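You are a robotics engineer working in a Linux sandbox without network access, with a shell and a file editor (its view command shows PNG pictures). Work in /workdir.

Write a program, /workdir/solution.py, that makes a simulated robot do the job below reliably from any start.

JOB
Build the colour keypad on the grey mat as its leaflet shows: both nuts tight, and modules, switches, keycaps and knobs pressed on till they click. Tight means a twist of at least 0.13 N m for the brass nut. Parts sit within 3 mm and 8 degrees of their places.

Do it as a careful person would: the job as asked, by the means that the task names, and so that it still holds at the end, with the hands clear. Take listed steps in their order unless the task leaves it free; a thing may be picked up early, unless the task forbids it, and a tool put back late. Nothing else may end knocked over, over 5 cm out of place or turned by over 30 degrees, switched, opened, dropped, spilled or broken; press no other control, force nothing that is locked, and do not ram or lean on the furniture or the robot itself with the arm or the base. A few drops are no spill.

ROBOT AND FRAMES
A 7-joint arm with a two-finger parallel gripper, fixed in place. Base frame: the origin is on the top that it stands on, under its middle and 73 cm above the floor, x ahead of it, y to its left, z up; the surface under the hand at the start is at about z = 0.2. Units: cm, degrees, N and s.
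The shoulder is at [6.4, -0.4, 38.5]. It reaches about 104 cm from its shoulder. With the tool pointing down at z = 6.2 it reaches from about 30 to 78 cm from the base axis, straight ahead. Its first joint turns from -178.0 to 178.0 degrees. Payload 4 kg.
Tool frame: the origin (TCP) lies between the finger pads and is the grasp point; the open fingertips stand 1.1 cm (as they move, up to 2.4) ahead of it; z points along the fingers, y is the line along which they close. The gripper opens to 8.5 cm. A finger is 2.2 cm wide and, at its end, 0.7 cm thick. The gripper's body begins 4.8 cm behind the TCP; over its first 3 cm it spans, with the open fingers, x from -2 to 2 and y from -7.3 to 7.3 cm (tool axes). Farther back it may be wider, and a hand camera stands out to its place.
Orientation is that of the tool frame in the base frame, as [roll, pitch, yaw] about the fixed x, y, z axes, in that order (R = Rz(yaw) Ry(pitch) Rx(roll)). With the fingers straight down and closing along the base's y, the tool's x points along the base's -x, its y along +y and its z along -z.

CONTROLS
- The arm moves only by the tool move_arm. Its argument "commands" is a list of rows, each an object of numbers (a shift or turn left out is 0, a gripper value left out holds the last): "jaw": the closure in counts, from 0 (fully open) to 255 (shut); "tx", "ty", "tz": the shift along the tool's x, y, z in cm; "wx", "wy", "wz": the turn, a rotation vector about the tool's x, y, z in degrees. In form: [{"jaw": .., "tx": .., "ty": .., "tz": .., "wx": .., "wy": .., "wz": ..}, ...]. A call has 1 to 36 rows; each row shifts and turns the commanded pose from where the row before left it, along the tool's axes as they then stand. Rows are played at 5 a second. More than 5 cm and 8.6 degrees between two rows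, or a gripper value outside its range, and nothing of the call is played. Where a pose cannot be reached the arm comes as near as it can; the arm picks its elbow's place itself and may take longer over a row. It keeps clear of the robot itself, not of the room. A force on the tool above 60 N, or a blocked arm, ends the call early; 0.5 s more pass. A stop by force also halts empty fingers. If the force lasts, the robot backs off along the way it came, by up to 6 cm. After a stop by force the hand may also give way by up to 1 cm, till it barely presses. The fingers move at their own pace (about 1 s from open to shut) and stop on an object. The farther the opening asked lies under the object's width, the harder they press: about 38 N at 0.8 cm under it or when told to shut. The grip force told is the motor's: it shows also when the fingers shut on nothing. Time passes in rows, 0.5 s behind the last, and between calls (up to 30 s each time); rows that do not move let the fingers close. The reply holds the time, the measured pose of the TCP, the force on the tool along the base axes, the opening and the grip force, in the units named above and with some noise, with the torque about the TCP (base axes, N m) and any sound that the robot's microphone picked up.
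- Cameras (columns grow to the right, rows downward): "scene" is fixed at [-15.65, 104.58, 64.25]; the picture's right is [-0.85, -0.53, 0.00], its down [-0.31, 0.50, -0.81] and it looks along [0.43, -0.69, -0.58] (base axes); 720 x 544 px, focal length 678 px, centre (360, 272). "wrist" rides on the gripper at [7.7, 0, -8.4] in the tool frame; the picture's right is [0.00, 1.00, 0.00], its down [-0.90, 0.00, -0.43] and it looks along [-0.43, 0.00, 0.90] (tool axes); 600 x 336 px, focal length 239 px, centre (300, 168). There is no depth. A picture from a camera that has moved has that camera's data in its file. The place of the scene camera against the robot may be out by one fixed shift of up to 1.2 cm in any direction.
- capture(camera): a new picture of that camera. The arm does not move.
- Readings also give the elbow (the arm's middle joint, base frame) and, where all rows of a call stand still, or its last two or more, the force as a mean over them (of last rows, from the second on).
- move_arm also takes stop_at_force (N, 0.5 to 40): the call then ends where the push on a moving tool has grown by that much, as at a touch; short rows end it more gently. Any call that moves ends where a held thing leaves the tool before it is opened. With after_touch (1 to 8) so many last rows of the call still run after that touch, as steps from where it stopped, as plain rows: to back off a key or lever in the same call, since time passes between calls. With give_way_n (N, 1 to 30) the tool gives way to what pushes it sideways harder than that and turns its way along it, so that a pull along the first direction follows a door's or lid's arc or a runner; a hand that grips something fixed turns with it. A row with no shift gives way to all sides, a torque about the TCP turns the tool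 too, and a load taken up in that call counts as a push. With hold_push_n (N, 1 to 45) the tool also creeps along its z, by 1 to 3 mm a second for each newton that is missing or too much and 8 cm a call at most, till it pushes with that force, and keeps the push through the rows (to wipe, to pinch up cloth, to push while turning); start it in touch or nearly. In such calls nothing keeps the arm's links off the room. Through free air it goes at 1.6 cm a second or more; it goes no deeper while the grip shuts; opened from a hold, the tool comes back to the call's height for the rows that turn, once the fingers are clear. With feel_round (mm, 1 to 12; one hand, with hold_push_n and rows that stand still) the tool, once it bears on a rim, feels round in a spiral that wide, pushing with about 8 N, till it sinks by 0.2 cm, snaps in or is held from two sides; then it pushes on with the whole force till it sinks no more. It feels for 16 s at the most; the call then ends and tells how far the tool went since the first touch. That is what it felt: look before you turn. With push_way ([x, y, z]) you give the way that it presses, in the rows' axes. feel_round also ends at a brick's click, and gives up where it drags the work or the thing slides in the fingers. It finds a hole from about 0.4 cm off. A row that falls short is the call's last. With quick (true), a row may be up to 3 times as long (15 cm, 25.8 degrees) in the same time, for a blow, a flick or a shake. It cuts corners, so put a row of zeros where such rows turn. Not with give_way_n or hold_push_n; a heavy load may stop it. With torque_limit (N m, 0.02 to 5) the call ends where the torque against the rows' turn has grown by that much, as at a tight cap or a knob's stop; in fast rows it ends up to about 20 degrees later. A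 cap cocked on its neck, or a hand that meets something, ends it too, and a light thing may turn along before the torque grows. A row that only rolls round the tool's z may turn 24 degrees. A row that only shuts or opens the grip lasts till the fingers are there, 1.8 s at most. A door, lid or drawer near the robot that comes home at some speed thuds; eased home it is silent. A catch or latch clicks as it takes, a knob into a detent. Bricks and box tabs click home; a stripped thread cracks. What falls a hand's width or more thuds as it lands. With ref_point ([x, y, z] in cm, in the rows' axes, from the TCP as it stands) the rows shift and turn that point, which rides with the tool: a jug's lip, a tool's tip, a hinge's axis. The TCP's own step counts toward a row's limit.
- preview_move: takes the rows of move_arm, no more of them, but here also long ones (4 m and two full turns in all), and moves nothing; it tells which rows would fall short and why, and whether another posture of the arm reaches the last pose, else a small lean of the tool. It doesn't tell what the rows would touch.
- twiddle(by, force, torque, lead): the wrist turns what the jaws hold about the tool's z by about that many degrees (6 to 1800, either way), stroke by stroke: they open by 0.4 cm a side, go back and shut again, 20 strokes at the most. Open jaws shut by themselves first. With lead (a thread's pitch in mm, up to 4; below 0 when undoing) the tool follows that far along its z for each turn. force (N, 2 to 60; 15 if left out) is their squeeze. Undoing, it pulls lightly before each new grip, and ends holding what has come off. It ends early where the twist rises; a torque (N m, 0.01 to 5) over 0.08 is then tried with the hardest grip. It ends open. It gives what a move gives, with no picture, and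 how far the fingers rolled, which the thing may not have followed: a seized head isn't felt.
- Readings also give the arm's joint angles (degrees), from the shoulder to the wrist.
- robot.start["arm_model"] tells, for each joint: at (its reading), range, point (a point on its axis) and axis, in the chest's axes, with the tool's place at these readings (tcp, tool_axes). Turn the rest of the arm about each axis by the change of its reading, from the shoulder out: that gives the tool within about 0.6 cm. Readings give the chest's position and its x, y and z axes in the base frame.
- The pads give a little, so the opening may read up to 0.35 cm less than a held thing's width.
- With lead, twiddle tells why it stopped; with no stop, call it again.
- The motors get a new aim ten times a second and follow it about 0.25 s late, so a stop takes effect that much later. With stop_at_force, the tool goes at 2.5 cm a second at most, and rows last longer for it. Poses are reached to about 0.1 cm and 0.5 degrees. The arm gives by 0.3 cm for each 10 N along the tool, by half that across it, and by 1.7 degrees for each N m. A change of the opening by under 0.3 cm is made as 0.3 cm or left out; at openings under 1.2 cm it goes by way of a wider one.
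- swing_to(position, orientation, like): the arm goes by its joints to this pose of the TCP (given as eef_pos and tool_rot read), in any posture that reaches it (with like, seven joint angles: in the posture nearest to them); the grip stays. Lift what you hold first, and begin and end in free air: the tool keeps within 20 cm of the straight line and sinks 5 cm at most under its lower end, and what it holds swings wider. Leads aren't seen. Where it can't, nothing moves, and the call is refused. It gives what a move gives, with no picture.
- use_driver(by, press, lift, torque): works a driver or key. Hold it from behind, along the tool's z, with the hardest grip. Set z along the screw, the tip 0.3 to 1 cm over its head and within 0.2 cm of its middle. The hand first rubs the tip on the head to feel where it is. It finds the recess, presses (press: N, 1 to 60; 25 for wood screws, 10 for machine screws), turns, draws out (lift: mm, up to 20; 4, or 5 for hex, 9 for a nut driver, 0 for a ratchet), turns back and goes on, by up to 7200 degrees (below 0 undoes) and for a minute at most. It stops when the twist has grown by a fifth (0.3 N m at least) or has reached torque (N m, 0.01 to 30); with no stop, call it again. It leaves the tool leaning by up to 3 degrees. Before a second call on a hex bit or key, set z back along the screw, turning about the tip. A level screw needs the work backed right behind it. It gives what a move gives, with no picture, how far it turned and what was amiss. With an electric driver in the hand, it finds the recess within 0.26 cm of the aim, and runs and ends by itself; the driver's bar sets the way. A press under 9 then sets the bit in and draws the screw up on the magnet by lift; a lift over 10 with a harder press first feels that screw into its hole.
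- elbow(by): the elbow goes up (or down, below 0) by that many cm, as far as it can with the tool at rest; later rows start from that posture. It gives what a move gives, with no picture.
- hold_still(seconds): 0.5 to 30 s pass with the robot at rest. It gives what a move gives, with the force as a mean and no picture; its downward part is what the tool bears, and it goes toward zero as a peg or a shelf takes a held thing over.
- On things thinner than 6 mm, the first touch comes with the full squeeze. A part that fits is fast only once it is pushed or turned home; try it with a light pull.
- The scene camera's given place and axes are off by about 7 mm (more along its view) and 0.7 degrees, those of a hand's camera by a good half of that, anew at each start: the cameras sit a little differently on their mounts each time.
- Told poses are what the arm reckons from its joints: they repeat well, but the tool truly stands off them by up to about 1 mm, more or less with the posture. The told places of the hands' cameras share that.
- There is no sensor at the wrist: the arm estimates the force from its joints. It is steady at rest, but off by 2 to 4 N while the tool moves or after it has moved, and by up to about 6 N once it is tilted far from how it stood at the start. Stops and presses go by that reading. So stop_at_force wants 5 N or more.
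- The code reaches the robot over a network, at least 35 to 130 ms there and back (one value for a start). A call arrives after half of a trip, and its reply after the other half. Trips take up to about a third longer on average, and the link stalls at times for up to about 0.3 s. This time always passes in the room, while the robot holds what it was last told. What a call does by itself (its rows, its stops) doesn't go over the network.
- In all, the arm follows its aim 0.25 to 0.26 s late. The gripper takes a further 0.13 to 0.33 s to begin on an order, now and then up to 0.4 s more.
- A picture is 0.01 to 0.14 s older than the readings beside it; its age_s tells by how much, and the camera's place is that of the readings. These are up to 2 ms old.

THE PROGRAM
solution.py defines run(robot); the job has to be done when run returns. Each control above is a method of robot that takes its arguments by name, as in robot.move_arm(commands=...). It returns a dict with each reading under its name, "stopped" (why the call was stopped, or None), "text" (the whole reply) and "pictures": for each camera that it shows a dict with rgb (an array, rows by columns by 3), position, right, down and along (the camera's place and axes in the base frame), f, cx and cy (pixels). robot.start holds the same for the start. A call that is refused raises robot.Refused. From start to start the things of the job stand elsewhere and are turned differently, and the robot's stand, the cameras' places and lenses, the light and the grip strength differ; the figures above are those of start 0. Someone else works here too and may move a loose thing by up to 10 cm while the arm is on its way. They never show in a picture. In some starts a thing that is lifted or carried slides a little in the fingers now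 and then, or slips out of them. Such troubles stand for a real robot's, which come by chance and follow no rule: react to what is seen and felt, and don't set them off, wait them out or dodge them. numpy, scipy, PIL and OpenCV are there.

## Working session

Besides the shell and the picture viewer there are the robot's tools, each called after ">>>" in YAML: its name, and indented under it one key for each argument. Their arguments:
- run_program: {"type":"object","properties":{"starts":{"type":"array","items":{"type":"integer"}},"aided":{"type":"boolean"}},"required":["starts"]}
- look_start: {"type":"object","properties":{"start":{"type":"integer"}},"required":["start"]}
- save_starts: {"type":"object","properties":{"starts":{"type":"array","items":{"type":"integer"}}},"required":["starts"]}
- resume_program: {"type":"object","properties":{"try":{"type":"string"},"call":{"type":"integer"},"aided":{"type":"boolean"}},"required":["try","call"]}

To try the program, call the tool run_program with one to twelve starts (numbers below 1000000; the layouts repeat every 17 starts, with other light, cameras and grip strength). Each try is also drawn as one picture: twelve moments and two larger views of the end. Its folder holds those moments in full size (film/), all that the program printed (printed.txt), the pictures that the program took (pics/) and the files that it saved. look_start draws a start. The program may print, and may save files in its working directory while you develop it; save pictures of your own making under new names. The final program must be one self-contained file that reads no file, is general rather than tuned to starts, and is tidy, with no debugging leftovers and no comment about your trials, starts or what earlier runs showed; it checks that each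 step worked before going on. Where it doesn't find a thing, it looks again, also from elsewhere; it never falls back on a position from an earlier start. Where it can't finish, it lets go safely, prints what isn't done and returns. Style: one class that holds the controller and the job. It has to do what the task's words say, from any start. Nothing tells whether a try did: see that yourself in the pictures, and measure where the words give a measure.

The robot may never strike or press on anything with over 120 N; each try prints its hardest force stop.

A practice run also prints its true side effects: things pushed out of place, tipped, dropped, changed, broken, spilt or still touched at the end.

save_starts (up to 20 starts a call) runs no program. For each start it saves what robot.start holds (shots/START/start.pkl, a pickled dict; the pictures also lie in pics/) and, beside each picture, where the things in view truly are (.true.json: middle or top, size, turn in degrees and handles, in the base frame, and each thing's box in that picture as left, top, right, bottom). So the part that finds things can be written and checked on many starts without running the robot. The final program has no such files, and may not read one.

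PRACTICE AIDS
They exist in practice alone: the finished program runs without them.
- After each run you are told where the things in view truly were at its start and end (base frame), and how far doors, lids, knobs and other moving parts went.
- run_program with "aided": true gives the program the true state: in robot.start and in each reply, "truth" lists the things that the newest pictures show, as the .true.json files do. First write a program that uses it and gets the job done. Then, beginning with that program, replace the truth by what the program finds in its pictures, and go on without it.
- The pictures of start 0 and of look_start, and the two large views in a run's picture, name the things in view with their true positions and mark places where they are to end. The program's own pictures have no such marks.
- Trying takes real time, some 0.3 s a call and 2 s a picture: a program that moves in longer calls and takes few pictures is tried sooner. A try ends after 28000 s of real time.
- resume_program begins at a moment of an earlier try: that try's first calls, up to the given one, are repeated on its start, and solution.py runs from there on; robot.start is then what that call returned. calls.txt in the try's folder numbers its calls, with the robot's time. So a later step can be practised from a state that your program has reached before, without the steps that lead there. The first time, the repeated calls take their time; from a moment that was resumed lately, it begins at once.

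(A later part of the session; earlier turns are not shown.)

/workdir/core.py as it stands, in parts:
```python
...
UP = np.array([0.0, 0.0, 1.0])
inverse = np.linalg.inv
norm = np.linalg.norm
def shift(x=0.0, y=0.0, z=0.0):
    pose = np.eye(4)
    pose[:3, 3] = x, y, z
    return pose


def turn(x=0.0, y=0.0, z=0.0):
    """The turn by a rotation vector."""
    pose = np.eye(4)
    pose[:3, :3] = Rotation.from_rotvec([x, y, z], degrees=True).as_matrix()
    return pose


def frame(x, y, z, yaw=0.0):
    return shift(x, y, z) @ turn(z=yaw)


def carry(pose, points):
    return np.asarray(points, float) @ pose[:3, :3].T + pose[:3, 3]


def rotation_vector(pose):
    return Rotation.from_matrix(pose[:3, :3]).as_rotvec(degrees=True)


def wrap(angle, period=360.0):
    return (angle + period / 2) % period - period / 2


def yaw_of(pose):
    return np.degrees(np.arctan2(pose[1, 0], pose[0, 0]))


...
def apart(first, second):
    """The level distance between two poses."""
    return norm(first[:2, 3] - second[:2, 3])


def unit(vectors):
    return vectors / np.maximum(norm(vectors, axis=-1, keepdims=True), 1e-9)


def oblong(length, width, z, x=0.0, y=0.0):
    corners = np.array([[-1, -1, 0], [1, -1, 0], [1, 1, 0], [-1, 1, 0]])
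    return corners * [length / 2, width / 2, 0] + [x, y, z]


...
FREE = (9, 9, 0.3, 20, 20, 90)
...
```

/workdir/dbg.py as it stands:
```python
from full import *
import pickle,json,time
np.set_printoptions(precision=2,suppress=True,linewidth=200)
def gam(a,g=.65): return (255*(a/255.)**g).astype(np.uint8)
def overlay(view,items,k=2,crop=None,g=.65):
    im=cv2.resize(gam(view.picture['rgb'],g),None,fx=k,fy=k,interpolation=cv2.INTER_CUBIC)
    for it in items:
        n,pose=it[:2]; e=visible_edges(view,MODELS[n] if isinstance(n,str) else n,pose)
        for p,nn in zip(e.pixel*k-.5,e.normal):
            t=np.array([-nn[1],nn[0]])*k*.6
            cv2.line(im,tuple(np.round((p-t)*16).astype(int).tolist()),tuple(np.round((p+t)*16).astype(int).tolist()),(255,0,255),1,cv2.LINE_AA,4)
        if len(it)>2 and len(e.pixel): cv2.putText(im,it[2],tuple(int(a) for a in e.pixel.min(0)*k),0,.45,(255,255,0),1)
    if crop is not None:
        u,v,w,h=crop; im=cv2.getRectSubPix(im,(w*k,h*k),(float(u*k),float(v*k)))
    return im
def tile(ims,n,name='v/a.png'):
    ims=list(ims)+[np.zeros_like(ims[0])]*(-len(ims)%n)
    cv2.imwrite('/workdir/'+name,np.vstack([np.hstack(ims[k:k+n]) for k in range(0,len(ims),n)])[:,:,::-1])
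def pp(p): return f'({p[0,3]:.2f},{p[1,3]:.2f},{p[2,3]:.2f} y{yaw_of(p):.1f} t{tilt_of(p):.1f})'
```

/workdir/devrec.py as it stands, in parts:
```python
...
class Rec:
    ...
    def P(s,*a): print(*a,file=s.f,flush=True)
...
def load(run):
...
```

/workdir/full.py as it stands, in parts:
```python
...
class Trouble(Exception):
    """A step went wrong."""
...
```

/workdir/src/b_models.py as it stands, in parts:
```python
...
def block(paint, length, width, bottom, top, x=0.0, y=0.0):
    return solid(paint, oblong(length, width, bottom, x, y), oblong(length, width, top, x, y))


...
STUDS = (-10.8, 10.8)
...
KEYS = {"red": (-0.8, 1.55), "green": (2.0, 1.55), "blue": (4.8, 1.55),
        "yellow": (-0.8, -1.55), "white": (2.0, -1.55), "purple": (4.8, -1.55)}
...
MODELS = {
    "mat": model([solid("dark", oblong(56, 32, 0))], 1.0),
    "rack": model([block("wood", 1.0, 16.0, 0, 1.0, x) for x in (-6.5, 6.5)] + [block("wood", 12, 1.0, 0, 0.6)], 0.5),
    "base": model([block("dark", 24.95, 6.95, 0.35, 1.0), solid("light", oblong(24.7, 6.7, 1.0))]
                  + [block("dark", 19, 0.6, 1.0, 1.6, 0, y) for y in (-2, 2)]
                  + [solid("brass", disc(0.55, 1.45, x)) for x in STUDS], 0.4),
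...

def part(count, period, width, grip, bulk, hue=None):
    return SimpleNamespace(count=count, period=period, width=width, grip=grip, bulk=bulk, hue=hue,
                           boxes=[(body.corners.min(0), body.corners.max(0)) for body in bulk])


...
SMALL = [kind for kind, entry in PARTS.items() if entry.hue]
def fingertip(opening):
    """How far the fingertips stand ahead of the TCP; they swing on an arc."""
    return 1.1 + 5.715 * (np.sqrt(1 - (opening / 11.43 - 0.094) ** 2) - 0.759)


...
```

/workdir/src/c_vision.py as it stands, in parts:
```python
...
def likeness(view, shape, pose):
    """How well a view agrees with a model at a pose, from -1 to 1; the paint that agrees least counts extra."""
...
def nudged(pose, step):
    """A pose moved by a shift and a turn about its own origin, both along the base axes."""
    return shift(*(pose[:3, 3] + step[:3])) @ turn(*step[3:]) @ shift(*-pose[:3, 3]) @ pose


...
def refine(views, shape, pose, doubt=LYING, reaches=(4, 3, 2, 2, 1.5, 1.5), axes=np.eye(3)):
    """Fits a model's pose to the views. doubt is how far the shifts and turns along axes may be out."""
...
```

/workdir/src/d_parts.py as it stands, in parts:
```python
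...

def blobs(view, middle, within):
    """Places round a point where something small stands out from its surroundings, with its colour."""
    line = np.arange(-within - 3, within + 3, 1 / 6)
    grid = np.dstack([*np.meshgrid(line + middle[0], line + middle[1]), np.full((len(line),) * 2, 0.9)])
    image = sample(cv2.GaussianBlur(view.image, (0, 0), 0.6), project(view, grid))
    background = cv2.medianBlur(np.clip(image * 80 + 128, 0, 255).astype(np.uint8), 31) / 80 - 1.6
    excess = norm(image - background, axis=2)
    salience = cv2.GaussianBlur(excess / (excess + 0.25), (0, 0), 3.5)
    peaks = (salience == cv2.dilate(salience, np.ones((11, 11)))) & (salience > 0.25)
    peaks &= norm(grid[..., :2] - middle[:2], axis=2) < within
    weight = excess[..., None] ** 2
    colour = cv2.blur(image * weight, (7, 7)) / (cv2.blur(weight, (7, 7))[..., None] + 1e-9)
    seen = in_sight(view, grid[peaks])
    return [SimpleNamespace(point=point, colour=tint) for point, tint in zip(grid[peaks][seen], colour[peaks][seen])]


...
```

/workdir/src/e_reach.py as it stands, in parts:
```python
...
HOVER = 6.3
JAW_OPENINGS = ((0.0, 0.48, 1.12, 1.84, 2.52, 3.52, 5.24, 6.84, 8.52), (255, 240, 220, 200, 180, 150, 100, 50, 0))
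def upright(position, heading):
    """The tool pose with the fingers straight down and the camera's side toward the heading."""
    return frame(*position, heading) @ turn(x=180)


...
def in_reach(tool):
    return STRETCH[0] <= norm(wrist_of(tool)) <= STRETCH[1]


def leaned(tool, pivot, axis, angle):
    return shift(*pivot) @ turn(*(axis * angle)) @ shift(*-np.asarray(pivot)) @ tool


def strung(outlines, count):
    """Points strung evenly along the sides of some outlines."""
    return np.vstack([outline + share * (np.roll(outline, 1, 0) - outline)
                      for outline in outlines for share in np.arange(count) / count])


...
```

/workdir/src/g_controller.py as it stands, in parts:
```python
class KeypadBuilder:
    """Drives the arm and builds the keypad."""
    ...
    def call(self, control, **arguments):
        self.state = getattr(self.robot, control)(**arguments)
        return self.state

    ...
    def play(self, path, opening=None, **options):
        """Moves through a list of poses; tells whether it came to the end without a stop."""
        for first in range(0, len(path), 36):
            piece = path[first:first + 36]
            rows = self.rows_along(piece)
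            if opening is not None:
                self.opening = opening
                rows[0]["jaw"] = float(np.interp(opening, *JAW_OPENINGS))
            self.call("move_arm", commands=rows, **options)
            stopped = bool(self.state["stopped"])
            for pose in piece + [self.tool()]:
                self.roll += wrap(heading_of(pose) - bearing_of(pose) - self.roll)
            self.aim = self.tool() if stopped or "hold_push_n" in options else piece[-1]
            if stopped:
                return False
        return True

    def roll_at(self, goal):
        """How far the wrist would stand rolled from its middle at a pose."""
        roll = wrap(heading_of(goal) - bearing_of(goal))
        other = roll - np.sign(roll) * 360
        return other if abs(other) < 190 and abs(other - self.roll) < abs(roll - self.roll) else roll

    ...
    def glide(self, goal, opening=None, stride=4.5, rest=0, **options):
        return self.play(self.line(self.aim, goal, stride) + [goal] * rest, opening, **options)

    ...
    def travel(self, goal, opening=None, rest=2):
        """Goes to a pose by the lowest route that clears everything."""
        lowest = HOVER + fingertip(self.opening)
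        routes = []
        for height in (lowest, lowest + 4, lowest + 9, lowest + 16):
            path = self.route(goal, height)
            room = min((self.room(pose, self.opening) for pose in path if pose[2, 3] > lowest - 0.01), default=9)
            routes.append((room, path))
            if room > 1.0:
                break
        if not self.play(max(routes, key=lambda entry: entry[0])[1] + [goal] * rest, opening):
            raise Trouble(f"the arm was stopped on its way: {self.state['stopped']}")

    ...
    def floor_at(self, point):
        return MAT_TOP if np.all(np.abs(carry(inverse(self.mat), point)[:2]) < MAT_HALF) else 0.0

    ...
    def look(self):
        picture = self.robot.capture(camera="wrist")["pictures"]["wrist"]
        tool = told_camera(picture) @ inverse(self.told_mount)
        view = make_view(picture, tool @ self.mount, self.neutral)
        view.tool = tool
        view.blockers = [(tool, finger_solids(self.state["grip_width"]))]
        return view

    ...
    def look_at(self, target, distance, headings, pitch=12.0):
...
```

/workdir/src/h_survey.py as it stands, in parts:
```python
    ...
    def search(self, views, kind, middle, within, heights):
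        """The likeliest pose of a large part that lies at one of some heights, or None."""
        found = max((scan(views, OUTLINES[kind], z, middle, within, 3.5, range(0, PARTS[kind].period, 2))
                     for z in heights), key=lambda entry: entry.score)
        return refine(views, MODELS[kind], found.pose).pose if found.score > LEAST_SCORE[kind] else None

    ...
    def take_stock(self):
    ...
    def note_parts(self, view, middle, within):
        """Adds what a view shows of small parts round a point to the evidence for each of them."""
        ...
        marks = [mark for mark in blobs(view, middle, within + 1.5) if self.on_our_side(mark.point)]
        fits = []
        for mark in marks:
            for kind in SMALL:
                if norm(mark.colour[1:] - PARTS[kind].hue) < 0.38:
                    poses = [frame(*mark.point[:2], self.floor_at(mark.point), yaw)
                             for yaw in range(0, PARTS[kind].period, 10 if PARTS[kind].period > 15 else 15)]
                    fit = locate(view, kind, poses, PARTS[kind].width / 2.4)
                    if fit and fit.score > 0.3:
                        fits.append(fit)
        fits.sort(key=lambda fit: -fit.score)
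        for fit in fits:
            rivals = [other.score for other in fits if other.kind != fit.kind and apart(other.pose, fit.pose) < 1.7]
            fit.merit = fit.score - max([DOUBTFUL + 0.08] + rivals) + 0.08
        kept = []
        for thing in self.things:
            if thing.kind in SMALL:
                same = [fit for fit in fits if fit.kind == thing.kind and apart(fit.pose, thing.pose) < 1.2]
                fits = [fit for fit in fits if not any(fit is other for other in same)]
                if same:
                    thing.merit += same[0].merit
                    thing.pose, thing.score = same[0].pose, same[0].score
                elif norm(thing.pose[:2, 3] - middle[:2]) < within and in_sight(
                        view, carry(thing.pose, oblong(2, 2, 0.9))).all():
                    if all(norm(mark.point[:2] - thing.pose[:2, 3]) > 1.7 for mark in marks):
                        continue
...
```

View /workdir/v/a.png

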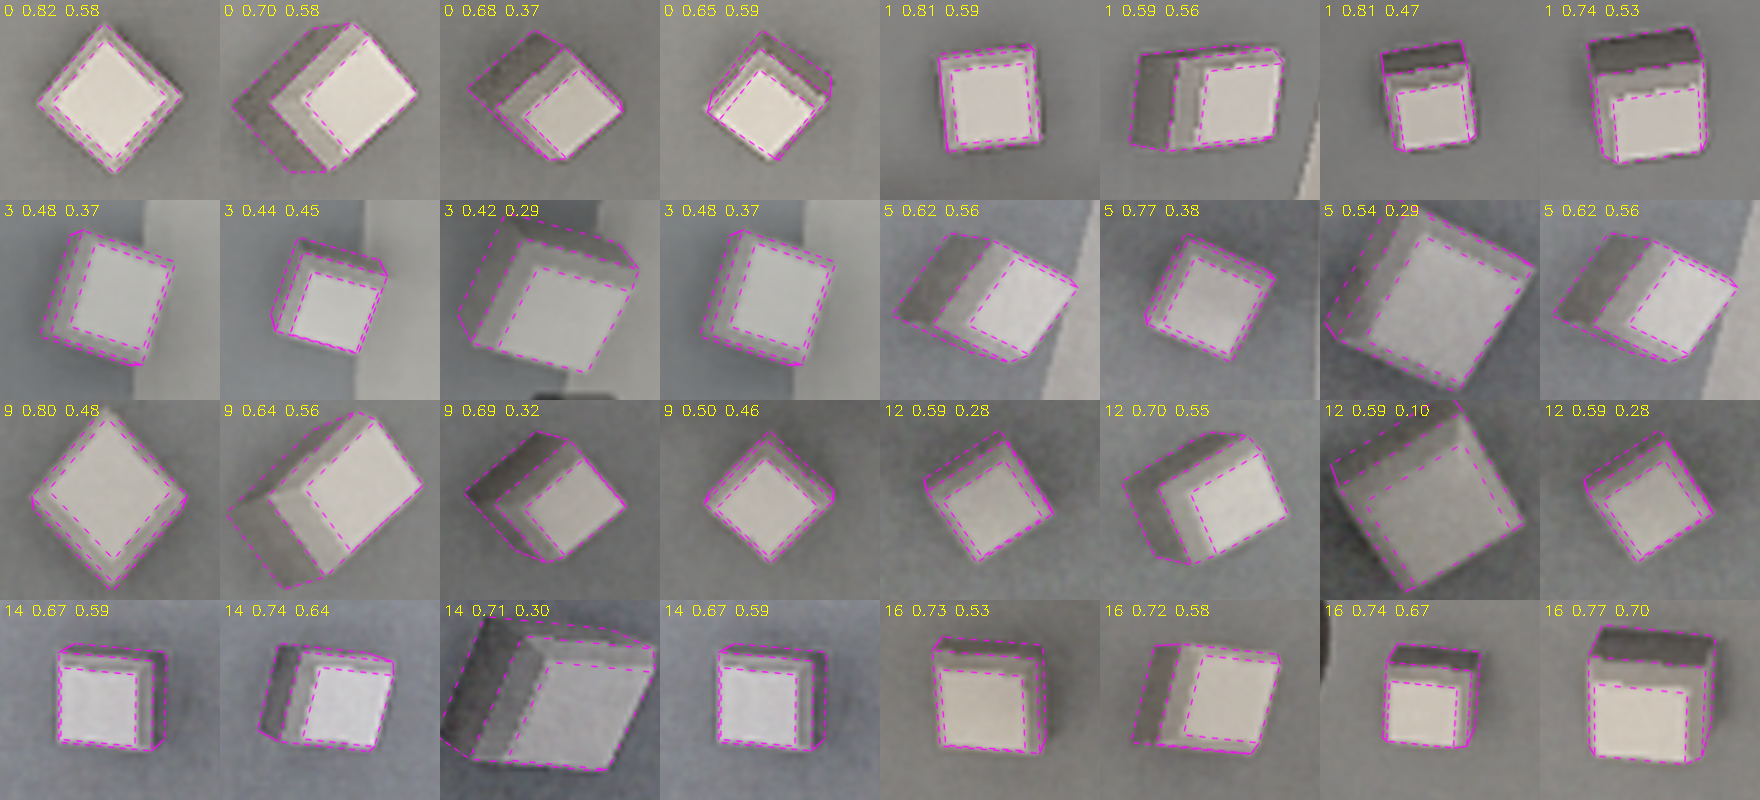

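```bash
cd /workdir && python - <<'E'
s=open('src/b_models.py').read()
a=s.index('def part(count'); b=s.index('SMALL = ')
s=s[:a]+'''def part(count, period, width, grip, bulk, hue=None, chance=0.45):
    """What the job needs to know of a kind of part.

    period is the turn after which it looks the same, width its size between the fingers, grip the height of the
    fingertips over its bottom, bulk the room it takes, hue its colour, and chance the likeness that other things reach.
    """
    return SimpleNamespace(count=count, period=period, width=width, grip=grip, bulk=bulk, hue=hue, chance=chance,
                           boxes=[(body.corners.min(0), body.corners.max(0)) for body in bulk])


def lump(length, width, height, x=0.0):
    return [block("dark", length, width, 0, height, x)]


CAP_HUES = {"red": (0.93, 0.52), "green": (-0.67, 0.22), "blue": (-0.22, -0.71),
            "yellow": (0.18, 0.8), "white": (0.03, 0.05), "purple": (0.4, -0.35)}
PARTS = {
    "rack": part(1, 180, None, None, MODELS["rack"].solids, chance=0.08),
    "base": part(1, 180, 7.0, 0.2, lump(25, 7, 1.6) + [lump(1, 1, 3.3, x)[0] for x in STUDS], chance=0.33),
    "board": part(1, 360, 5.8, 0.05, lump(23.6, 5.8, 0.6) + lump(5, 3.2, 1.05, -5.8) + lump(0.6, 3.7, 2.3, 7.9),
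                  chance=0.35),
    "plate": part(1, 360, 5.8, -0.25, lump(23.6, 5.8, 0.3), chance=0.4),
    "keypad": part(1, 360, 7.0, 0.2, lump(25, 7, 2.5) + lump(23.7, 5, 4.6)),
    "nut": part(2, 15, 2.1, 0.35, lump(1.9, 1.9, 1.4), (0.3, 0.7)),
    "radio": part(1, 360, 3.6, 0.55, lump(1.9, 3.6, 1.3), (-0.08, -0.28), 0.34),
    "screen": part(1, 180, 3.6, 0.55, lump(1.9, 3.6, 1.3), (0.03, 0.03), 0.48),
    "switch": part(6, 90, 1.55, 0.65, lump(1.55, 1.55, 1.65), (0.2, 0.2), 0.38),
    "knob": part(2, 15, 1.76, 0.45, lump(1.6, 1.6, 1.62), (0.02, 0.02)),
    **{colour: part(1, 90, 1.8, 0.15, lump(1.8, 1.8, 1.2), hue) for colour, hue in CAP_HUES.items()},
}
'''+s[b:]
open('src/b_models.py','w').write(s)
s=open('src/d_parts.py').read()
s=s[s.index('def blobs'):]
open('src/d_parts.py','w').write(s)
s=open('src/h_survey.py').read()
s=s.replace("LEAST_SCORE[kind]","PARTS[kind].chance")
s=s.replace("< 0.38:","< 0.42:").replace("if fit and fit.score > 0.3:","if fit and fit.score > 0.2:")
a=s.index("        for fit in fits:\n            rivals"); b=s.index("        kept = []")
s=s[:a]+'''        for fit in fits:
            fit.merit = max(fit.score - PARTS[fit.kind].chance, -0.03)
        for fit in fits:
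            if any(other.kind not in KEYS and other.kind != fit.kind and apart(other.pose, fit.pose) < 1.7
                   and other.merit > (0 if fit.kind in KEYS else max(fit.merit, 0)) for other in fits):
                fit.merit = -0.15
'''+s[b:]
open('src/h_survey.py','w').write(s)
E
cat > src/i_hand.py <<'E'
    # ---- picking up and putting down

    def namesakes(self, thing):
        """A thing and every other guess at what lies in its place."""
        return [other for other in self.things if other is thing
                or thing.kind in SMALL and other.kind in SMALL and apart(other.pose, thing.pose) < 1.5]

    def grasp_options(self, thing):
        """Ways to take a thing, the handiest first."""
        entry, options = PARTS[thing.kind], []
        small = thing.kind in SMALL
        for spin in range(0, 360, min(entry.period, 180)):
            pose = thing.pose @ turn(z=spin)
            heading = np.degrees(np.arctan2(-pose[0, 1], pose[1, 1]))
            for along in [0] if small else np.arange(-10, 10.1, 0.5):
                centre = carry(pose, (along, 0, entry.grip + 0.5))
                straight = upright(centre + UP * (fingertip(entry.width) - 0.5), heading)
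                for lean in range(-36, 37, 6):
                    tool = leaned(straight, centre, straight[:3, 1], lean)
                    lowest = carry(tool, oblong(2.2, entry.width, fingertip(entry.width)))[:, 2].min()
                    tool = tool @ shift(z=min(0, lowest - self.floor_at(centre) - 0.05) / -tool[2, 2])
                    if in_reach(tool) and in_reach(backed(tool, 5)):
                        roll = self.roll_at(tool)
                        cost = 0.5 * abs(lean) + 8 * bool(lean) + 2 * abs(along) + abs(roll) / 60
                        options += [SimpleNamespace(tool=tool, opening=min(entry.width + 2 * gap, 8.5), spin=spin,
                                                    lean=lean, along=along, cost=cost + extra)
                                    for gap, extra in ((0.7, 0), (0.35, 3))]
        return sorted(options, key=lambda option: option.cost)

    def plan_grasp(self, thing):
        """The handiest way to take a thing that keeps the hand clear of the others, or None."""
        ignore, best = self.namesakes(thing), None
        for option in self.grasp_options(thing)[:400]:
            option.room = min(self.room(backed(option.tool, back), option.opening, ignore) - 0.1 * back
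                              for back in (0, 1.2, 2.5, 5))
            if option.room > 0.25:
                return option
            if option.room > (best.room if best else -0.1):
                best = option
        return best

    def approach(self, tool, opening=None):
        """Goes to where the fingertips wait over a pose, and looks."""
        tips = carry(tool, (0, 0, fingertip(self.opening if opening is None else opening)))
        self.travel(backed(tool, max(HOVER - tips[2], 2.0) / -tool[2, 2]), opening)
        return self.look()

    def close_in(self, goal, force=9.0):
        """Goes straight to a pose, feeling for anything in the way; tells whether it got there."""
        return self.glide(goal, stride=0.5, rest=1, stop_at_force=force)

    def set_opening(self, opening):
        self.play([self.aim], opening)

    def check_place(self, thing, view):
        """Corrects a thing's pose by a view; tells whether it is still there."""
        if thing.kind in SMALL:
            self.note_parts(view, thing.pose[:3, 3], 6.5)
            return any(thing is other for other in self.things) and thing.score > PARTS[thing.kind].chance - 0.08
        fit = refine([view], MODELS[thing.kind], thing.pose, reaches=(6, 4, 3, 2, 1.5, 1.5))
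        if fit.support > 0.35:
            thing.pose = fit.pose
            self.note_parts(view, thing.pose[:3, 3], 9)
        return fit.support > 0.35

    def pick_up(self, thing):
        """Takes a thing and lifts it clear; gives the grasp used, or None if the thing was not as expected."""
        entry = PARTS[thing.kind]
        for _ in range(3):
            plan = self.plan_grasp(thing)
            if plan is None:
                raise Trouble(f"there is no room to take the {thing.kind}")
            before = thing.pose
            if not self.check_place(thing, self.approach(plan.tool, plan.opening)):
                return None
            turned = wrap(yaw_of(thing.pose) - yaw_of(before), entry.period)
            thing.pose = thing.pose @ turn(z=yaw_of(before) + (turned if entry.period > 15 else 0) - yaw_of(thing.pose))
            plan.tool = thing.pose @ inverse(before) @ plan.tool
            room = min(self.room(backed(plan.tool, back), plan.opening, self.namesakes(thing)) for back in (0, 2))
            if apart(thing.pose, before) < 0.8 and abs(yaw_of(inverse(before) @ thing.pose)) < 8 \
                    and room > min(plan.room, 0.25) - 0.15:
                break
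        else:
            return None
        above = self.aim
        self.glide(backed(plan.tool, 2.2))
        arrived = self.close_in(plan.tool)
        if arrived:
            self.set_opening(0.0 if entry.width < 2.5 else entry.width - 1.5)
        if not arrived or abs(self.state["grip_width"] - entry.width + 0.1) > 0.4:
            self.set_opening(plan.opening)
            self.glide(above)
            return None
        pose = thing.pose @ turn(z=plan.spin if entry.period < 180 else 0)
        thing.grip = squared(inverse(self.tool()) @ pose)
        gone = self.namesakes(thing)
        self.things = [other for other in self.things if not any(other is one for one in gone)]
        self.held = thing
        self.glide(backed(self.aim, norm(above[:3, 3] - self.aim[:3, 3])), stride=1.5)
        return plan

E
python - <<'E'
s=open('/workdir/src/e_reach.py').read()
s=s.replace('''def strung(''','''def backed(tool, distance):
    return tool @ shift(z=-distance)


def squared(grip):
    """A part's pose in the tool frame once the fingers have centred it and turned its faces flat against them."""
    across = np.sign(grip[1, 1]) * np.array([0.0, 1.0, 0.0])
    swing = np.cross(grip[:3, 1], across)
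    middle = carry(grip, (0, 0, 0.7))
    swing = np.degrees(np.arcsin(min(norm(swing), 1))) * unit(swing)
    return shift(middle[0], 0, middle[2]) @ turn(*swing) @ shift(*-middle) @ grip


def strung(''')
open('/workdir/src/e_reach.py','w').write(s)
s=open('/workdir/src/g_controller.py').read()
s=s.replace("rows[0][\"jaw\"] = float(np.interp(opening, *JAW_OPENINGS))","rows[0][\"jaw\"] = float(np.interp(opening, *JAW_OPENINGS))")
s=s.replace("lowest = HOVER + fingertip(self.opening)","lowest = HOVER + fingertip(self.state[\"grip_width\"] if opening is None else opening)")
s=s.replace("self.room(pose, self.opening) for pose in path","self.room(pose, self.state[\"grip_width\"]) for pose in path")
open('/workdir/src/g_controller.py','w').write(s)
E
./build.sh; cat > solution.py <<'E'
import sys; sys.path.insert(0,'/workdir')
from dbg import *
from devrec import Rec
def inhand(b,r,view,doubt):
    h=b.held; p=view.tool@h.grip
    f=refine([view],MODELS[h.kind],p,doubt,axes=view.tool[:3,:3]); g=inverse(view.tool)@f.pose
    r.P('inhand',h.kind,round(f.support,2),round(likeness(view,MODELS[h.kind],f.pose),2),'d',g[:3,3]-h.grip[:3,3],rotation_vector(g@inverse(h.grip)))
    return g
def err(b,goal):
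    t=b.tool(); return np.r_[t[:3,3]-goal[:3,3],rotation_vector(t@inverse(goal))]
def run(robot):
    r=Rec(robot); b=KeypadBuilder(r)
    try:
        b.take_stock(); r.P([(t.kind,pp(t.pose)) for t in b.things])
        get=lambda k:max((t for t in b.things if t.kind==k),key=lambda t:getattr(t,'merit',0))
        base=get('base'); hd=yaw_of(base.pose)
        V=[b.look_at(carry(base.pose,(x,0,1)),17,[hd-90,hd+90],0) for x in (-5,5)]
        f=refine(V,MODELS['base'],base.pose); base.pose=f.pose; r.P('base',f.support,pp(f.pose))
        K=base.pose if abs(wrap(hd-yaw_of(get('board').pose)))<90 else base.pose@turn(z=180)
        for kind,z,rel in (('board',1.6,.1),('plate',2.2,.3)):
            t=get(kind); plan=b.pick_up(t); r.P('picked',kind,plan and (plan.along,plan.lean,plan.room))
            seat=K@shift(z=z); goal=seat@inverse(t.grip)
            b.travel(shift(z=4)@goal); v=b.look()
            t.grip=inhand(b,r,v,(.5,.1,.2,1,3,1)); goal=seat@inverse(t.grip)
            b.glide(shift(z=(3.3 if kind=='board' else 3.9)-z+.4)@goal,rest=2); r.P('err',err(b,goal)); b.look()
            ok=b.glide(shift(z=rel)@goal,stride=.15,rest=2,stop_at_force=6); r.P('ok',ok,'err',err(b,goal)); b.look()
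            b.set_opening(7.2); b.held=None; b.glide(shift(z=4)@b.aim,rest=2); v=b.look()
            f=refine([v],MODELS[kind],seat,FREE); r.P('placed',f.support,pp(inverse(K)@f.pose))
        K=refine([v],MODELS['plate'],K@shift(z=2.2)).pose@shift(z=-2.2)
        b.things=[t for t in b.things if t.kind!='base']+[SimpleNamespace(kind='keypad',pose=K)]
        pickle.dump((K,b.things,b.mat,b.mount,b.told_mount,b.neutral),open('state.pkl','wb'))
        t=get('nut'); plan=b.pick_up(t); r.P('picked nut',plan and (plan.lean,plan.room))
        seat=min((K@frame(STUDS[0],0,2.5,a) for a in (90,-90)),key=lambda s:abs(b.roll_at(s@inverse(t.grip))))
        b.travel(shift(z=2.5)@seat@inverse(t.grip)); v=b.look(); inhand(b,r,v,(.3,.02,.1,.5,3,.01))
        f=refine([v],MODELS['plate'],K@shift(z=2.2)); r.P('keypad',f.support,pp(inverse(K)@f.pose))
        goal=seat@inverse(t.grip)
        b.glide(shift(z=1.1)@goal,rest=2); r.P('err',err(b,goal))
        ok=b.glide(goal,stride=.06,rest=2,stop_at_force=6); r.P('ok',ok,'err',err(b,goal)); b.look()
        for i in range(3):
            o=b.call('twiddle',by=360,force=15,torque=.17,lead=1.0); r.P(o['text'][:600]); r.P('err',err(b,goal)); b.look()
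    except Trouble as e: print('trouble',e)
E
```

```text
(no output)
```

>>> run_program:
  starts: [4]
  aided: true

```text
start 4: the program ran to its end; ended at 141 s after 79 calls; force stops 0; side effects: none; picture: runs/009_start4/film.png
truly, at the start (base frame, cm): keypad base middle [45.3, 15.5, 1.9], turned -135.0 degrees; keypad board middle [53.9, 7.6, 2.4], turned -136.0 degrees; switch plate middle [59.7, 1.1, 1.4], turned -135.0 degrees; brass nut middle [62.4, 24.5, 0.9], turned 162.0 degrees; brass nut middle [45.1, 24.5, 0.8], turned 53.0 degrees; radio module middle [62.6, 32.5, 0.9], turned -10.0 degrees; screen module middle [74.8, 18.3, 0.9], turned -40.0 degrees; key switch middle [67.7, 19.5, 1.1], turned 75.0 degrees; key switch middle [59.5, 28.3, 1.1], turned 151.0 degrees; key switch middle [69.7, 24.1, 1.1], turned 129.0 degrees; key switch middle [52.8, 29.3, 1.1], turned 143.0 degrees; key switch middle [72.9, 12.4, 1.1], turned -34.0 degrees; key switch middle [65.5, 16.4, 1.1], turned 115.0 degrees; red keycap middle [36.6, -2.6, 0.8], turned -67.0 degrees; green keycap middle [33.7, 0.3, 0.8], turned -166.0 degrees; blue keycap middle [38.1, -10.4, 0.8], turned -105.0 degrees
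truly, at the end (base frame, cm): keypad base middle [45.3, 15.5, 1.9], turned -135.0 degrees; keypad board middle [41.7, 18.7, 2.1], turned -135.0 degrees; switch plate middle [41.1, 19.2, 2.0], turned -129.0 degrees; brass nut middle [51.7, 22.7, 2.5], turned -50.0 degrees; brass nut middle [42.5, 27.0, 0.7], turned 66.0 degrees; radio module middle [62.6, 32.5, 0.9], turned -10.0 degrees; screen module middle [74.8, 18.3, 0.9], turned -40.0 degrees; key switch middle [67.7, 19.5, 1.1], turned 75.0 degrees; key switch middle [59.5, 28.3, 1.1], turned 151.0 degrees; key switch middle [69.7, 24.1, 1.1], turned 129.0 degrees; key switch middle [52.8, 29.3, 1.1], turned 143.0 degrees; key switch middle [72.9, 12.4, 1.1], turned -34.0 degrees; key switch middle [65.5, 16.4, 1.1], turned 115.0 degrees; red keycap middle [36.6, -2.6, 0.8], turned -67.0 degrees; green keycap middle [33.7, 0.3, 0.8], turned -166.0 degrees; blue keycap middle [38.1, -10.4, 0.8], turned -105.0 degrees
```

```bash
cd /workdir; grep -v capture runs/009_start4/log.txt | sed -n '15,200p' | sed -E 's/ j \[.*\] t/ t/' | cut -c1-330
```

```text
[('plate', '(59.50,1.04,1.20 y-135.1 t0.0)'), ('board', '(53.72,7.51,1.20 y-135.8 t0.0)'), ('base', '(44.84,15.04,0.20 y44.9 t0.0)'), ('rack', '(56.10,4.41,0.20 y45.0 t0.0)'), ('nut', '(44.89,24.46,-0.00 y-4.1 t0.0)'), ('switch', '(52.62,29.19,0.20 y54.5 t0.0)'), ('yellow', '(37.45,16.86,-0.00 y29.1 t0.0)'), ('red', '(36.46,-2.6
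#29 move21  [38.13, 14.34, 9.84] [180.0, 0.0, -45.1] F [1.1, -0.8, -0.8] Tz 0.0 w 8.5 0.0   t63.8 r46
#31 move5  [45.17, 21.44, 9.85] [180.0, 0.0, -45.1] F [1.4, -2.0, 2.3] Tz -0.07 w 8.5 0.0   t65.6 r48
base 0.6566403374685776 (44.83,15.07,0.20 y44.9 t0.0)
#33 move14  [53.63, 7.51, 7.95] [179.8, 0.1, 44.2] F [1.2, -0.1, -1.2] Tz -0.04 w 7.24 0.0   t69.2 r49
#35 move1  [53.63, 7.47, 5.46] [179.9, 0.1, 44.2] F [0.9, 1.1, -0.4] Tz -0.01 w 7.24 0.1   t70.3 r51
#36 move6 {'stop_at_force': 9.0} [53.6, 7.47, 3.27] [179.8, 0.1, 44.2] F [-0.1, 1.6, 0.2] Tz -0.05 w 7.24 0.1   t72.2 r51
#37 move1  [53.61, 7.46, 3.31] [179.8, 0.0, 44.2] F [-0.2, 1.3, 1.2] Tz -0.03 w 5.81 29.7   t73.4 r52
#38 move4  [53.61, 7.48, 8.04] [179.8, 0.1, 44.2] F [2.0, -0.1, 0.0] Tz -0.06 w 5.81 29.7   t74.8 r53
picked board (np.float64(0.0), 0, np.float64(0.8285047765189923))
#39 move7  [44.61, 15.0, 8.02] [179.8, 0.0, 44.6] F [2.6, 1.7, -0.4] Tz -0.11 w 5.81 29.9   t76.8 r54
inhand board 0.5 0.32 d [ 0.04 -0.03 -0.13] [-0.56  1.54 -0.08]
#41 move3  [44.66, 14.93, 5.96] [-179.7, 1.3, 44.7] F [-1.2, 1.2, 0.5] Tz -0.05 w 5.81 30.0   t78.2 r55
err [-0.12 -0.01  2.18 -0.01 -0.36 -0.08]
#43 move16 {'stop_at_force': 6} [44.72, 14.96, 5.64] [-179.6, 0.9, 44.7] F [0.2, 1.2, 0.6] Tz -0.07 w 5.81 30.1 stopped in row 6: the force on the tool changed by as much as was asked; the commanded pose now lies on the row's line, as far along as the tool got {'stopped in row 6': "the force on the tool changed by as much as was
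ok False err [-0.06  0.02  1.86  0.34 -0.57 -0.08]
#45 move1  [44.64, 14.93, 5.58] [-179.4, 1.6, 44.7] F [1.5, 2.6, -0.8] Tz -0.04 w 7.21 0.0   t81.5 r60
#46 move3  [44.69, 15.02, 9.63] [-179.4, 1.6, 44.7] F [1.6, 1.7, 0.4] Tz -0.02 w 7.21 0.0   t82.8 r61
placed 0.20739142555313952 (-0.02,-0.02,2.12 y0.1 t4.6)
#48 move8  [59.46, 1.02, 7.77] [-179.9, 0.6, 44.9] F [1.0, -0.5, 0.6] Tz -0.03 w 7.21 0.0   t85.2 r62
#50 move1  [59.48, 1.03, 5.05] [-179.9, 0.7, 44.9] F [1.6, 0.2, 1.3] Tz -0.06 w 7.21 0.1   t86.6 r63
#51 move6 {'stop_at_force': 9.0} [59.4, 0.93, 2.85] [-180.0, 0.6, 44.9] F [2.3, 0.1, 2.6] Tz 0.01 w 7.21 0.1   t88.4 r64
#52 move1  [59.4, 0.93, 2.85] [-179.9, 0.7, 44.9] F [2.0, 0.2, 2.2] Tz -0.04 w 5.81 29.7   t89.8 r65
#53 move4  [59.36, 0.96, 7.85] [-180.0, 0.6, 44.9] F [1.4, 0.3, 0.5] Tz -0.04 w 5.81 28.7   t91.2 r66
picked plate (np.float64(0.0), 0, np.float64(0.5286062116230164))
#54 move10  [44.68, 15.04, 8.05] [-180.0, 1.2, 44.8] F [2.2, -0.4, -0.9] Tz -0.01 w 5.81 30.4   t93.8 r69
inhand plate 0.86 0.83 d [ 0.17 -0.03  0.06] [-0.26  0.26 -0.01]
#56 move3  [44.58, 14.86, 6.27] [-179.6, 1.6, 44.8] F [1.1, 1.7, 3.1] Tz -0.04 w 5.81 29.4   t95.2 r70
err [-0.08  0.01  2.16 -0.35  0.55 -0.05]
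#58 move14 {'stop_at_force': 6} [44.55, 14.85, 6.27] [-179.6, 1.6, 44.8] F [0.6, 1.8, 1.1] Tz -0.04 w 5.81 29.5 stopped in row 3: the force on the tool changed by as much as was asked; the commanded pose now lies on the row's line, as far along as the tool got {'stopped in row 3': "the force on the tool changed by as much as was
ok False err [-0.11 -0.    2.16 -0.35  0.55 -0.05]
#60 move1  [44.55, 14.85, 6.26] [-179.6, 1.6, 44.8] F [1.0, 1.8, 0.5] Tz -0.08 w 7.24 0.0   t97.9 r74
#61 move3  [44.55, 14.85, 10.27] [-179.6, 1.5, 44.8] F [0.6, 0.5, 0.0] Tz -0.14 w 7.24 0.0   t99.1 r75
placed 0.2764423730038674 (-0.07,0.05,2.49 y-0.1 t5.2)
#63 move8  [62.19, 24.19, 8.64] [179.9, 0.0, 29.0] F [-0.4, 1.9, 3.1] Tz -0.04 w 3.43 0.0   t101.5 r76
#65 move1  [62.14, 24.4, 5.18] [180.0, 0.0, 29.0] F [0.8, 0.0, 0.7] Tz -0.12 w 3.43 0.1   t103.1 r78
#66 move6 {'stop_at_force': 9.0} [62.2, 24.47, 3.01] [179.9, 0.0, 29.0] F [1.4, 0.2, 0.8] Tz -0.06 w 3.43 0.0   t104.9 r78
#67 move1  [62.19, 24.46, 3.0] [-180.0, 0.0, 28.7] F [1.2, 1.2, 0.7] Tz -0.09 w 2.03 29.7   t106.3 r79
#68 move4  [62.18, 24.4, 8.63] [-180.0, 0.0, 28.6] F [1.3, 0.9, -1.2] Tz -0.11 w 2.03 29.8   t107.7 r80
picked nut (0, np.float64(1.305698853649622))
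#69 move14  [52.62, 22.57, 8.0] [-179.9, -0.2, -45.2] F [-1.3, 1.4, 2.6] Tz -0.05 w 2.03 30.1   t111.1 r82
inhand nut 0.38 0.19 d [ 0.02 -0.   -0.01] [-0.01  0.66 -0.  ]
keypad 0.1567800823497932 (0.09,-0.05,2.20 y-0.8 t0.0)
#71 move3  [52.64, 22.62, 6.59] [-179.9, -0.2, -45.1] F [0.4, 0.9, 0.7] Tz 0.05 w 2.03 29.7   t112.5 r84
err [ 0.07  0.06  1.09 -0.07 -0.21  0.04]
#72 move21 {'stop_at_force': 6} [52.65, 22.61, 6.3] [-179.9, -0.2, -45.1] F [1.2, -0.7, 1.6] Tz 0.03 w 2.03 29.8 stopped in row 11: the force on the tool changed by as much as was asked; the commanded pose now lies on the row's line, as far along as the tool got {'stopped in row 11': "the force on the tool changed by as much as 
ok False err [ 0.08  0.05  0.8  -0.07 -0.21  0.04]
#74 twid0 {'by': 360, 'force': 15, 'torque': 0.17, 'lead': 1.0} [52.69, 22.73, 6.03] [179.9, 0.1, 4.9] F [0.5, 0.2, -0.7] Tz -0.04 w 0.0 23.8 the grip shut on nothing {'fingers rolled': 130.0, 'strokes': 2} t136.6 r99
time: 136.6
eef_pos: [52.69, 22.73, 6.03]
tool_rot: [179.9, 0.1, 4.9]
contact_force: [0.5, 0.2, -0.7]
mean force: [0.46, 0.24, -0.72]
wrist_torque: [-0.1, 0.11, -0.04]
grip_width: 0.0
gripper_force: 23.8
joint angles: [21.3, 55.0, -7.6, 90.9, 11.0, 35.0, -29.8]
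elbow: [38.3, 12.0, 62.68]
chest position: [-0.01, 0.01, 38.48]
chest axes: [[1.0, 0.0, 0.0], [0.0, 1.0, 0.0], [0.0, 0.0, 1.0]]
fingers rolled: 130.0
strokes: 2
stopped: the grip shut on nothing
err [ 0.12  0.17  0.53 -0.06  0.13 50.04]
#76 twid0 {'by': 360, 'force': 15, 'torque': 0.17, 'lead': 1.0} [52.69, 22.73, 6.03] [179.9, 0.1, 4.9] F [0.5, 0.3, -0.7] Tz -0.03 w 0.0 24.4 the jaws are shut, and hold nothing {'fingers rolled': 0.0, 'strokes': 0} t138.9 r100
time: 138.9
eef_pos: [52.69, 22.73, 6.03]
tool_rot: [179.9, 0.1, 4.9]
contact_force: [0.5, 0.3, -0.7]
mean force: [0.47, 0.25, -0.74]
wrist_torque: [-0.12, 0.11, -0.03]
grip_width: 0.0
gripper_force: 24.4
joint angles: [21.3, 55.0, -7.6, 90.9, 11.0, 35.0, -29.8]
elbow: [38.3, 12.0, 62.68]
chest position: [-0.01, 0.01, 38.48]
chest axes: [[1.0, 0.0, 0.0], [0.0, 1.0, 0.0], [0.0, 0.0, 1.0]]
fingers rolled: 0.0
strokes: 0
stopped: the jaws are shut, and hold nothing
err [ 0.12  0.17  0.53 -0.06  0.13 50.04]
#78 twid0 {'by': 360, 'force': 15, 'torque': 0.17, 'lead': 1.0} [52.69, 22.73, 6.03] [179.9, 0.1, 4.9] F [0.5, 0.2, -0.8] Tz -0.03 w 0.0 24.0 the jaws are shut, and hold nothing {'fingers rolled': 0.0, 'strokes': 0} t141.1 r102
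time: 141.1
eef_pos: [52.69, 22.73, 6.03]
tool_rot: [179.9, 0.1, 4.9]
contact_force: [0.5, 0.2, -0.8]
mean force: [0.47, 0.24, -0.74]
wrist_torque: [-0.1, 0.12, -0.03]
grip_width: 0.0
gripper_force: 24.0
joint angles: [21.3, 55.0, -7.6, 90.9, 11.0, 35.0, -29.8]
elbow: [38.3, 12.0, 62.68]
chest position: [-0.01, 0.01, 38.48]
chest axes: [[1.0, 0.0, 0.0], [0.0, 1.0, 0.0], [0.0, 0.0, 1.0]]
fingers rolled: 0.0
strokes: 0
stopped: the jaws are shut, and hold nothing
err [ 0.12  0.17  0.53 -0.06  0.13 50.04]
```

```bash
cd /workdir && cat > show.py <<'E'
from data import *
import sys
L=load('runs/'+sys.argv[1]); a=sys.argv[2:]
if len(a)==1 and '-' in a[0]:
    lo,hi=map(int,a[0].split('-')); I=[i for i in range(lo,min(hi+1,len(L))) if L[i][0]=='capture']
else: I=list(map(int,a))
ims=[]
for i in I:
    im=gam(L[i][2]['pictures']['wrist']['rgb']).copy(); cv2.putText(im,str(i),(3,18),0,.7,(255,255,0),2); ims.append(im)
tile(ims,3 if len(ims)>4 else 2)
E
python show.py 009_start4 30-68
```

```text
(no output)
```

View /workdir/v/a.png

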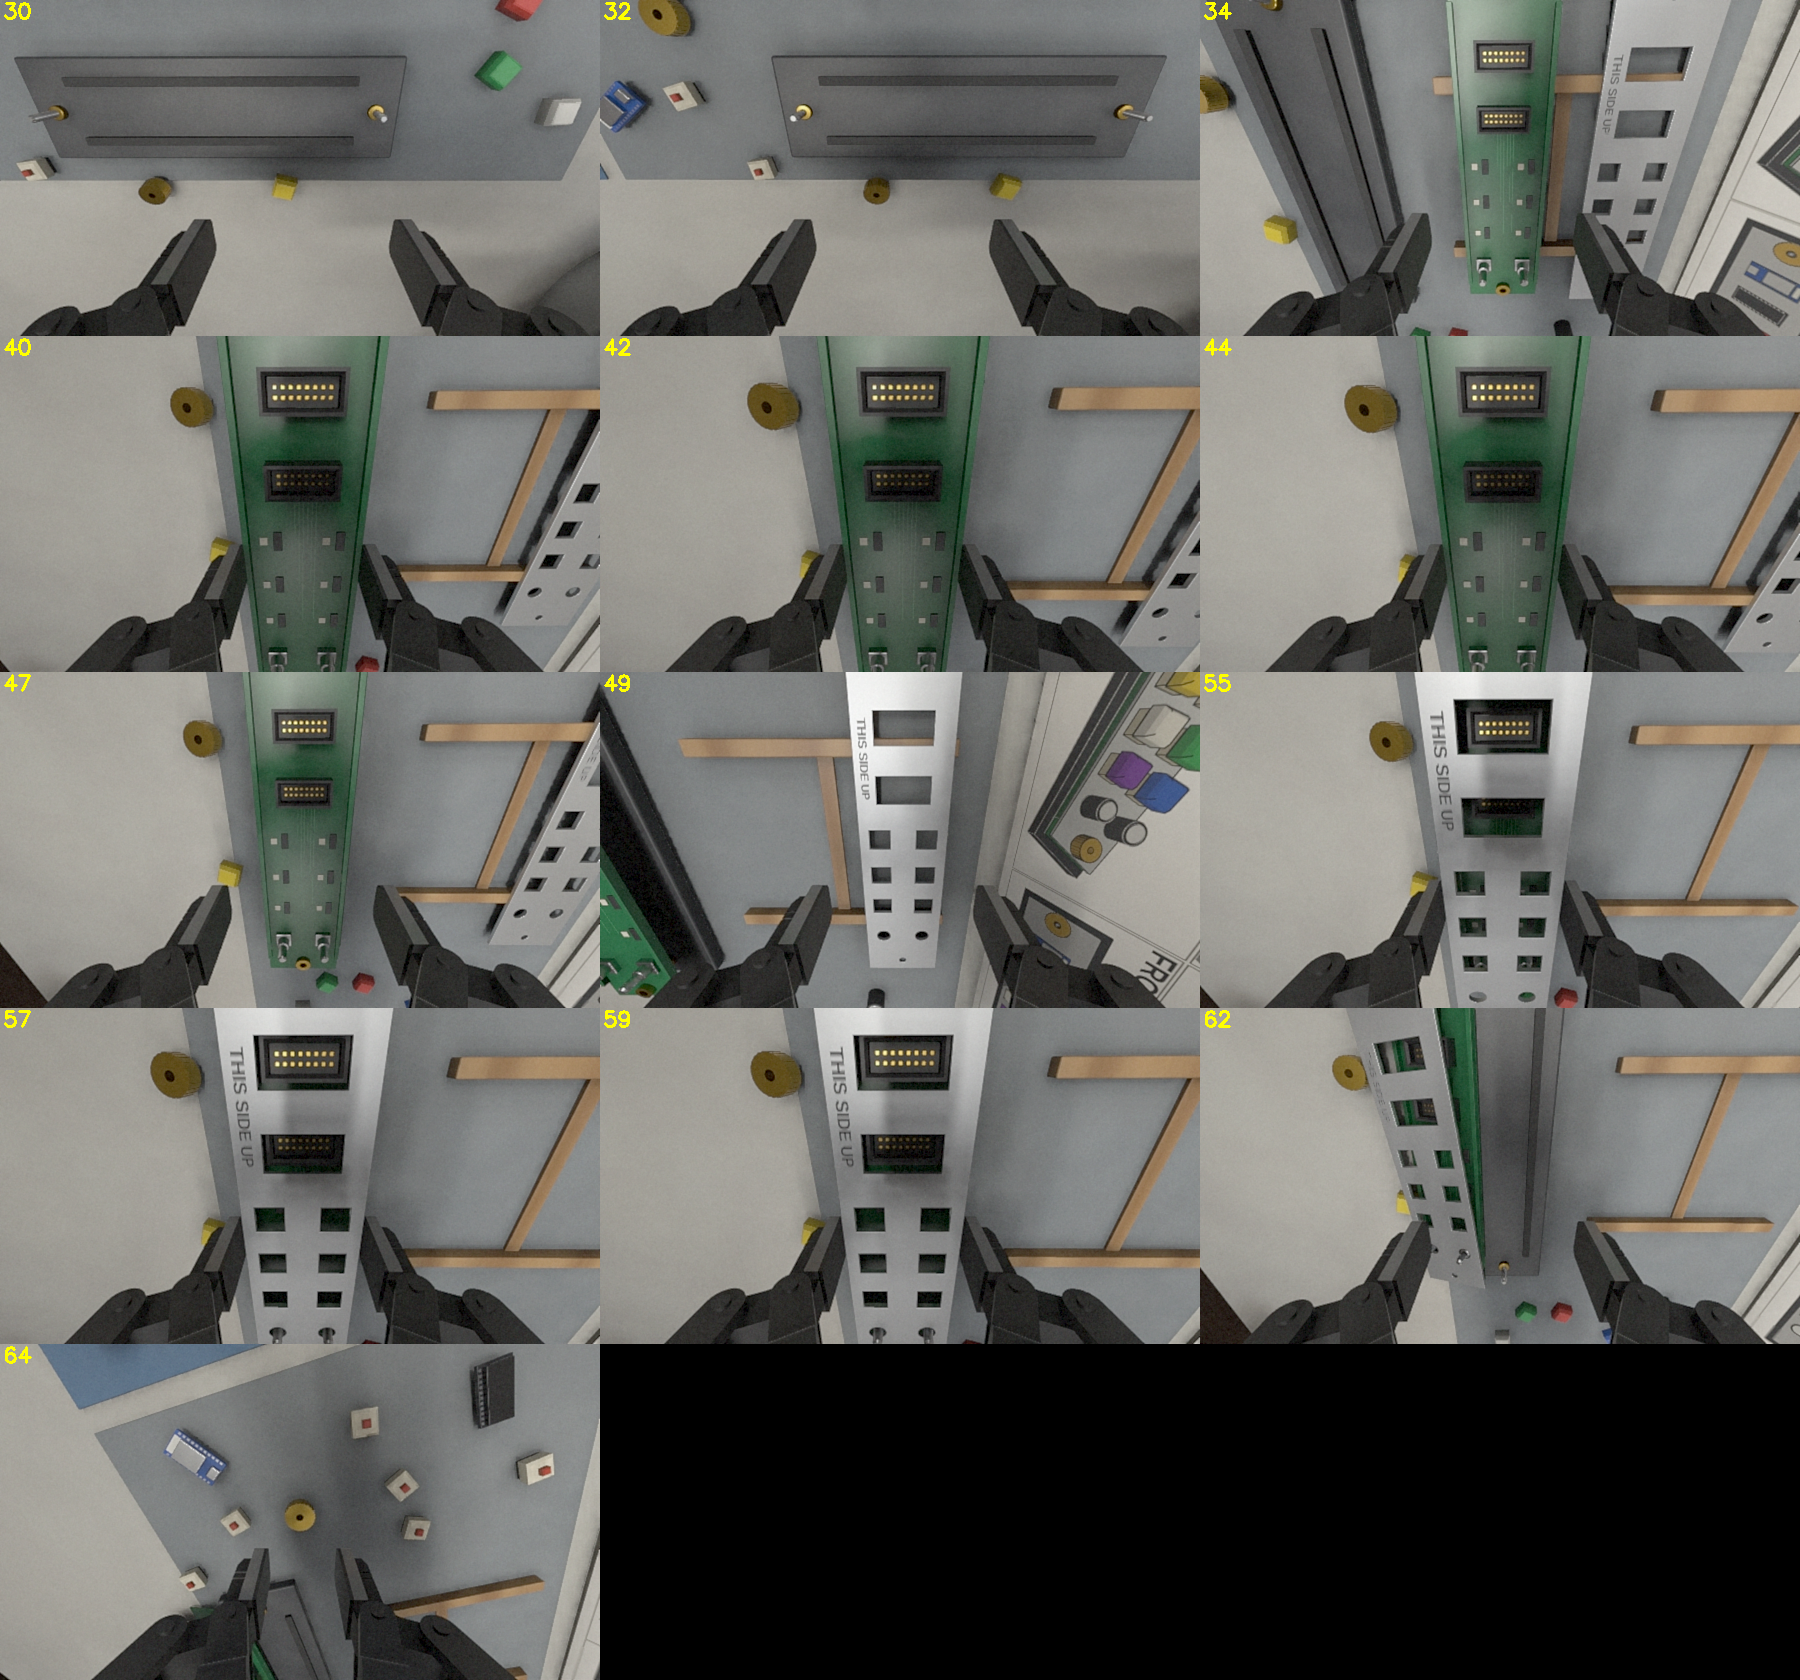

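```bash
cd /workdir && cp solution.py exp1.py && cat > solution.py <<'E'
import sys; sys.path.insert(0,'/workdir')
from dbg import *
from devrec import Rec
def err(b,goal):
    t=b.tool(); return np.r_[t[:3,3]-goal[:3,3],rotation_vector(t@inverse(goal))]
def run(robot):
    r=Rec(robot); b=KeypadBuilder(r); rng=np.random.default_rng(1); out={}
    for rep in range(7):
        P=(rng.uniform(28,45),rng.uniform(15,40),14)
        for mode in ('plain','fold','dither','still','swing'):
            g=upright(np.array(P)+np.r_[rng.uniform(-3,3,2),0],rng.uniform(-40,120)); b.travel(shift(z=3)@g); E=[err(b,shift(z=3)@g)]
            bias=np.zeros(6)
            for dz in (1.5,1.0,.5,0):
                gg=shift(z=dz)@g
                if mode=='plain': b.glide(gg,rest=2)
                if mode=='fold':
                    if dz<1.4: bias-=E[-1]
                    b.glide(nudged(gg,bias),rest=2)
                if mode=='dither':
                    b.play([gg]+[nudged(gg,np.array([a*c,a*s,0,0,0,a*4*c])) for a,(c,s) in zip((.3,.3,.22,.22,.15,.15,.08,.08),[(1,0),(0,1),(-1,0),(0,-1)]*2)]+[gg]*3)
                if mode=='still':
                    if dz==1.5: b.glide(g,rest=2)
                    else: bias-=E[-1]; b.play([nudged(g,bias)]*3)
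                    gg=g
                if mode=='swing':
                    o=b.call('swing_to',position=gg[:3,3].tolist(),orientation=Rotation.from_matrix(gg[:3,:3]).as_euler('xyz',degrees=True).tolist(),like=list(b.state['joint angles'])); b.aim=gg
                    if rep==0 and dz==0: r.P(o['text'])
                E.append(err(b,gg))
            out.setdefault(mode,[]).append(E)
    pickle.dump(out,open('out.pkl','wb'))
E
```

```text
(no output)
```

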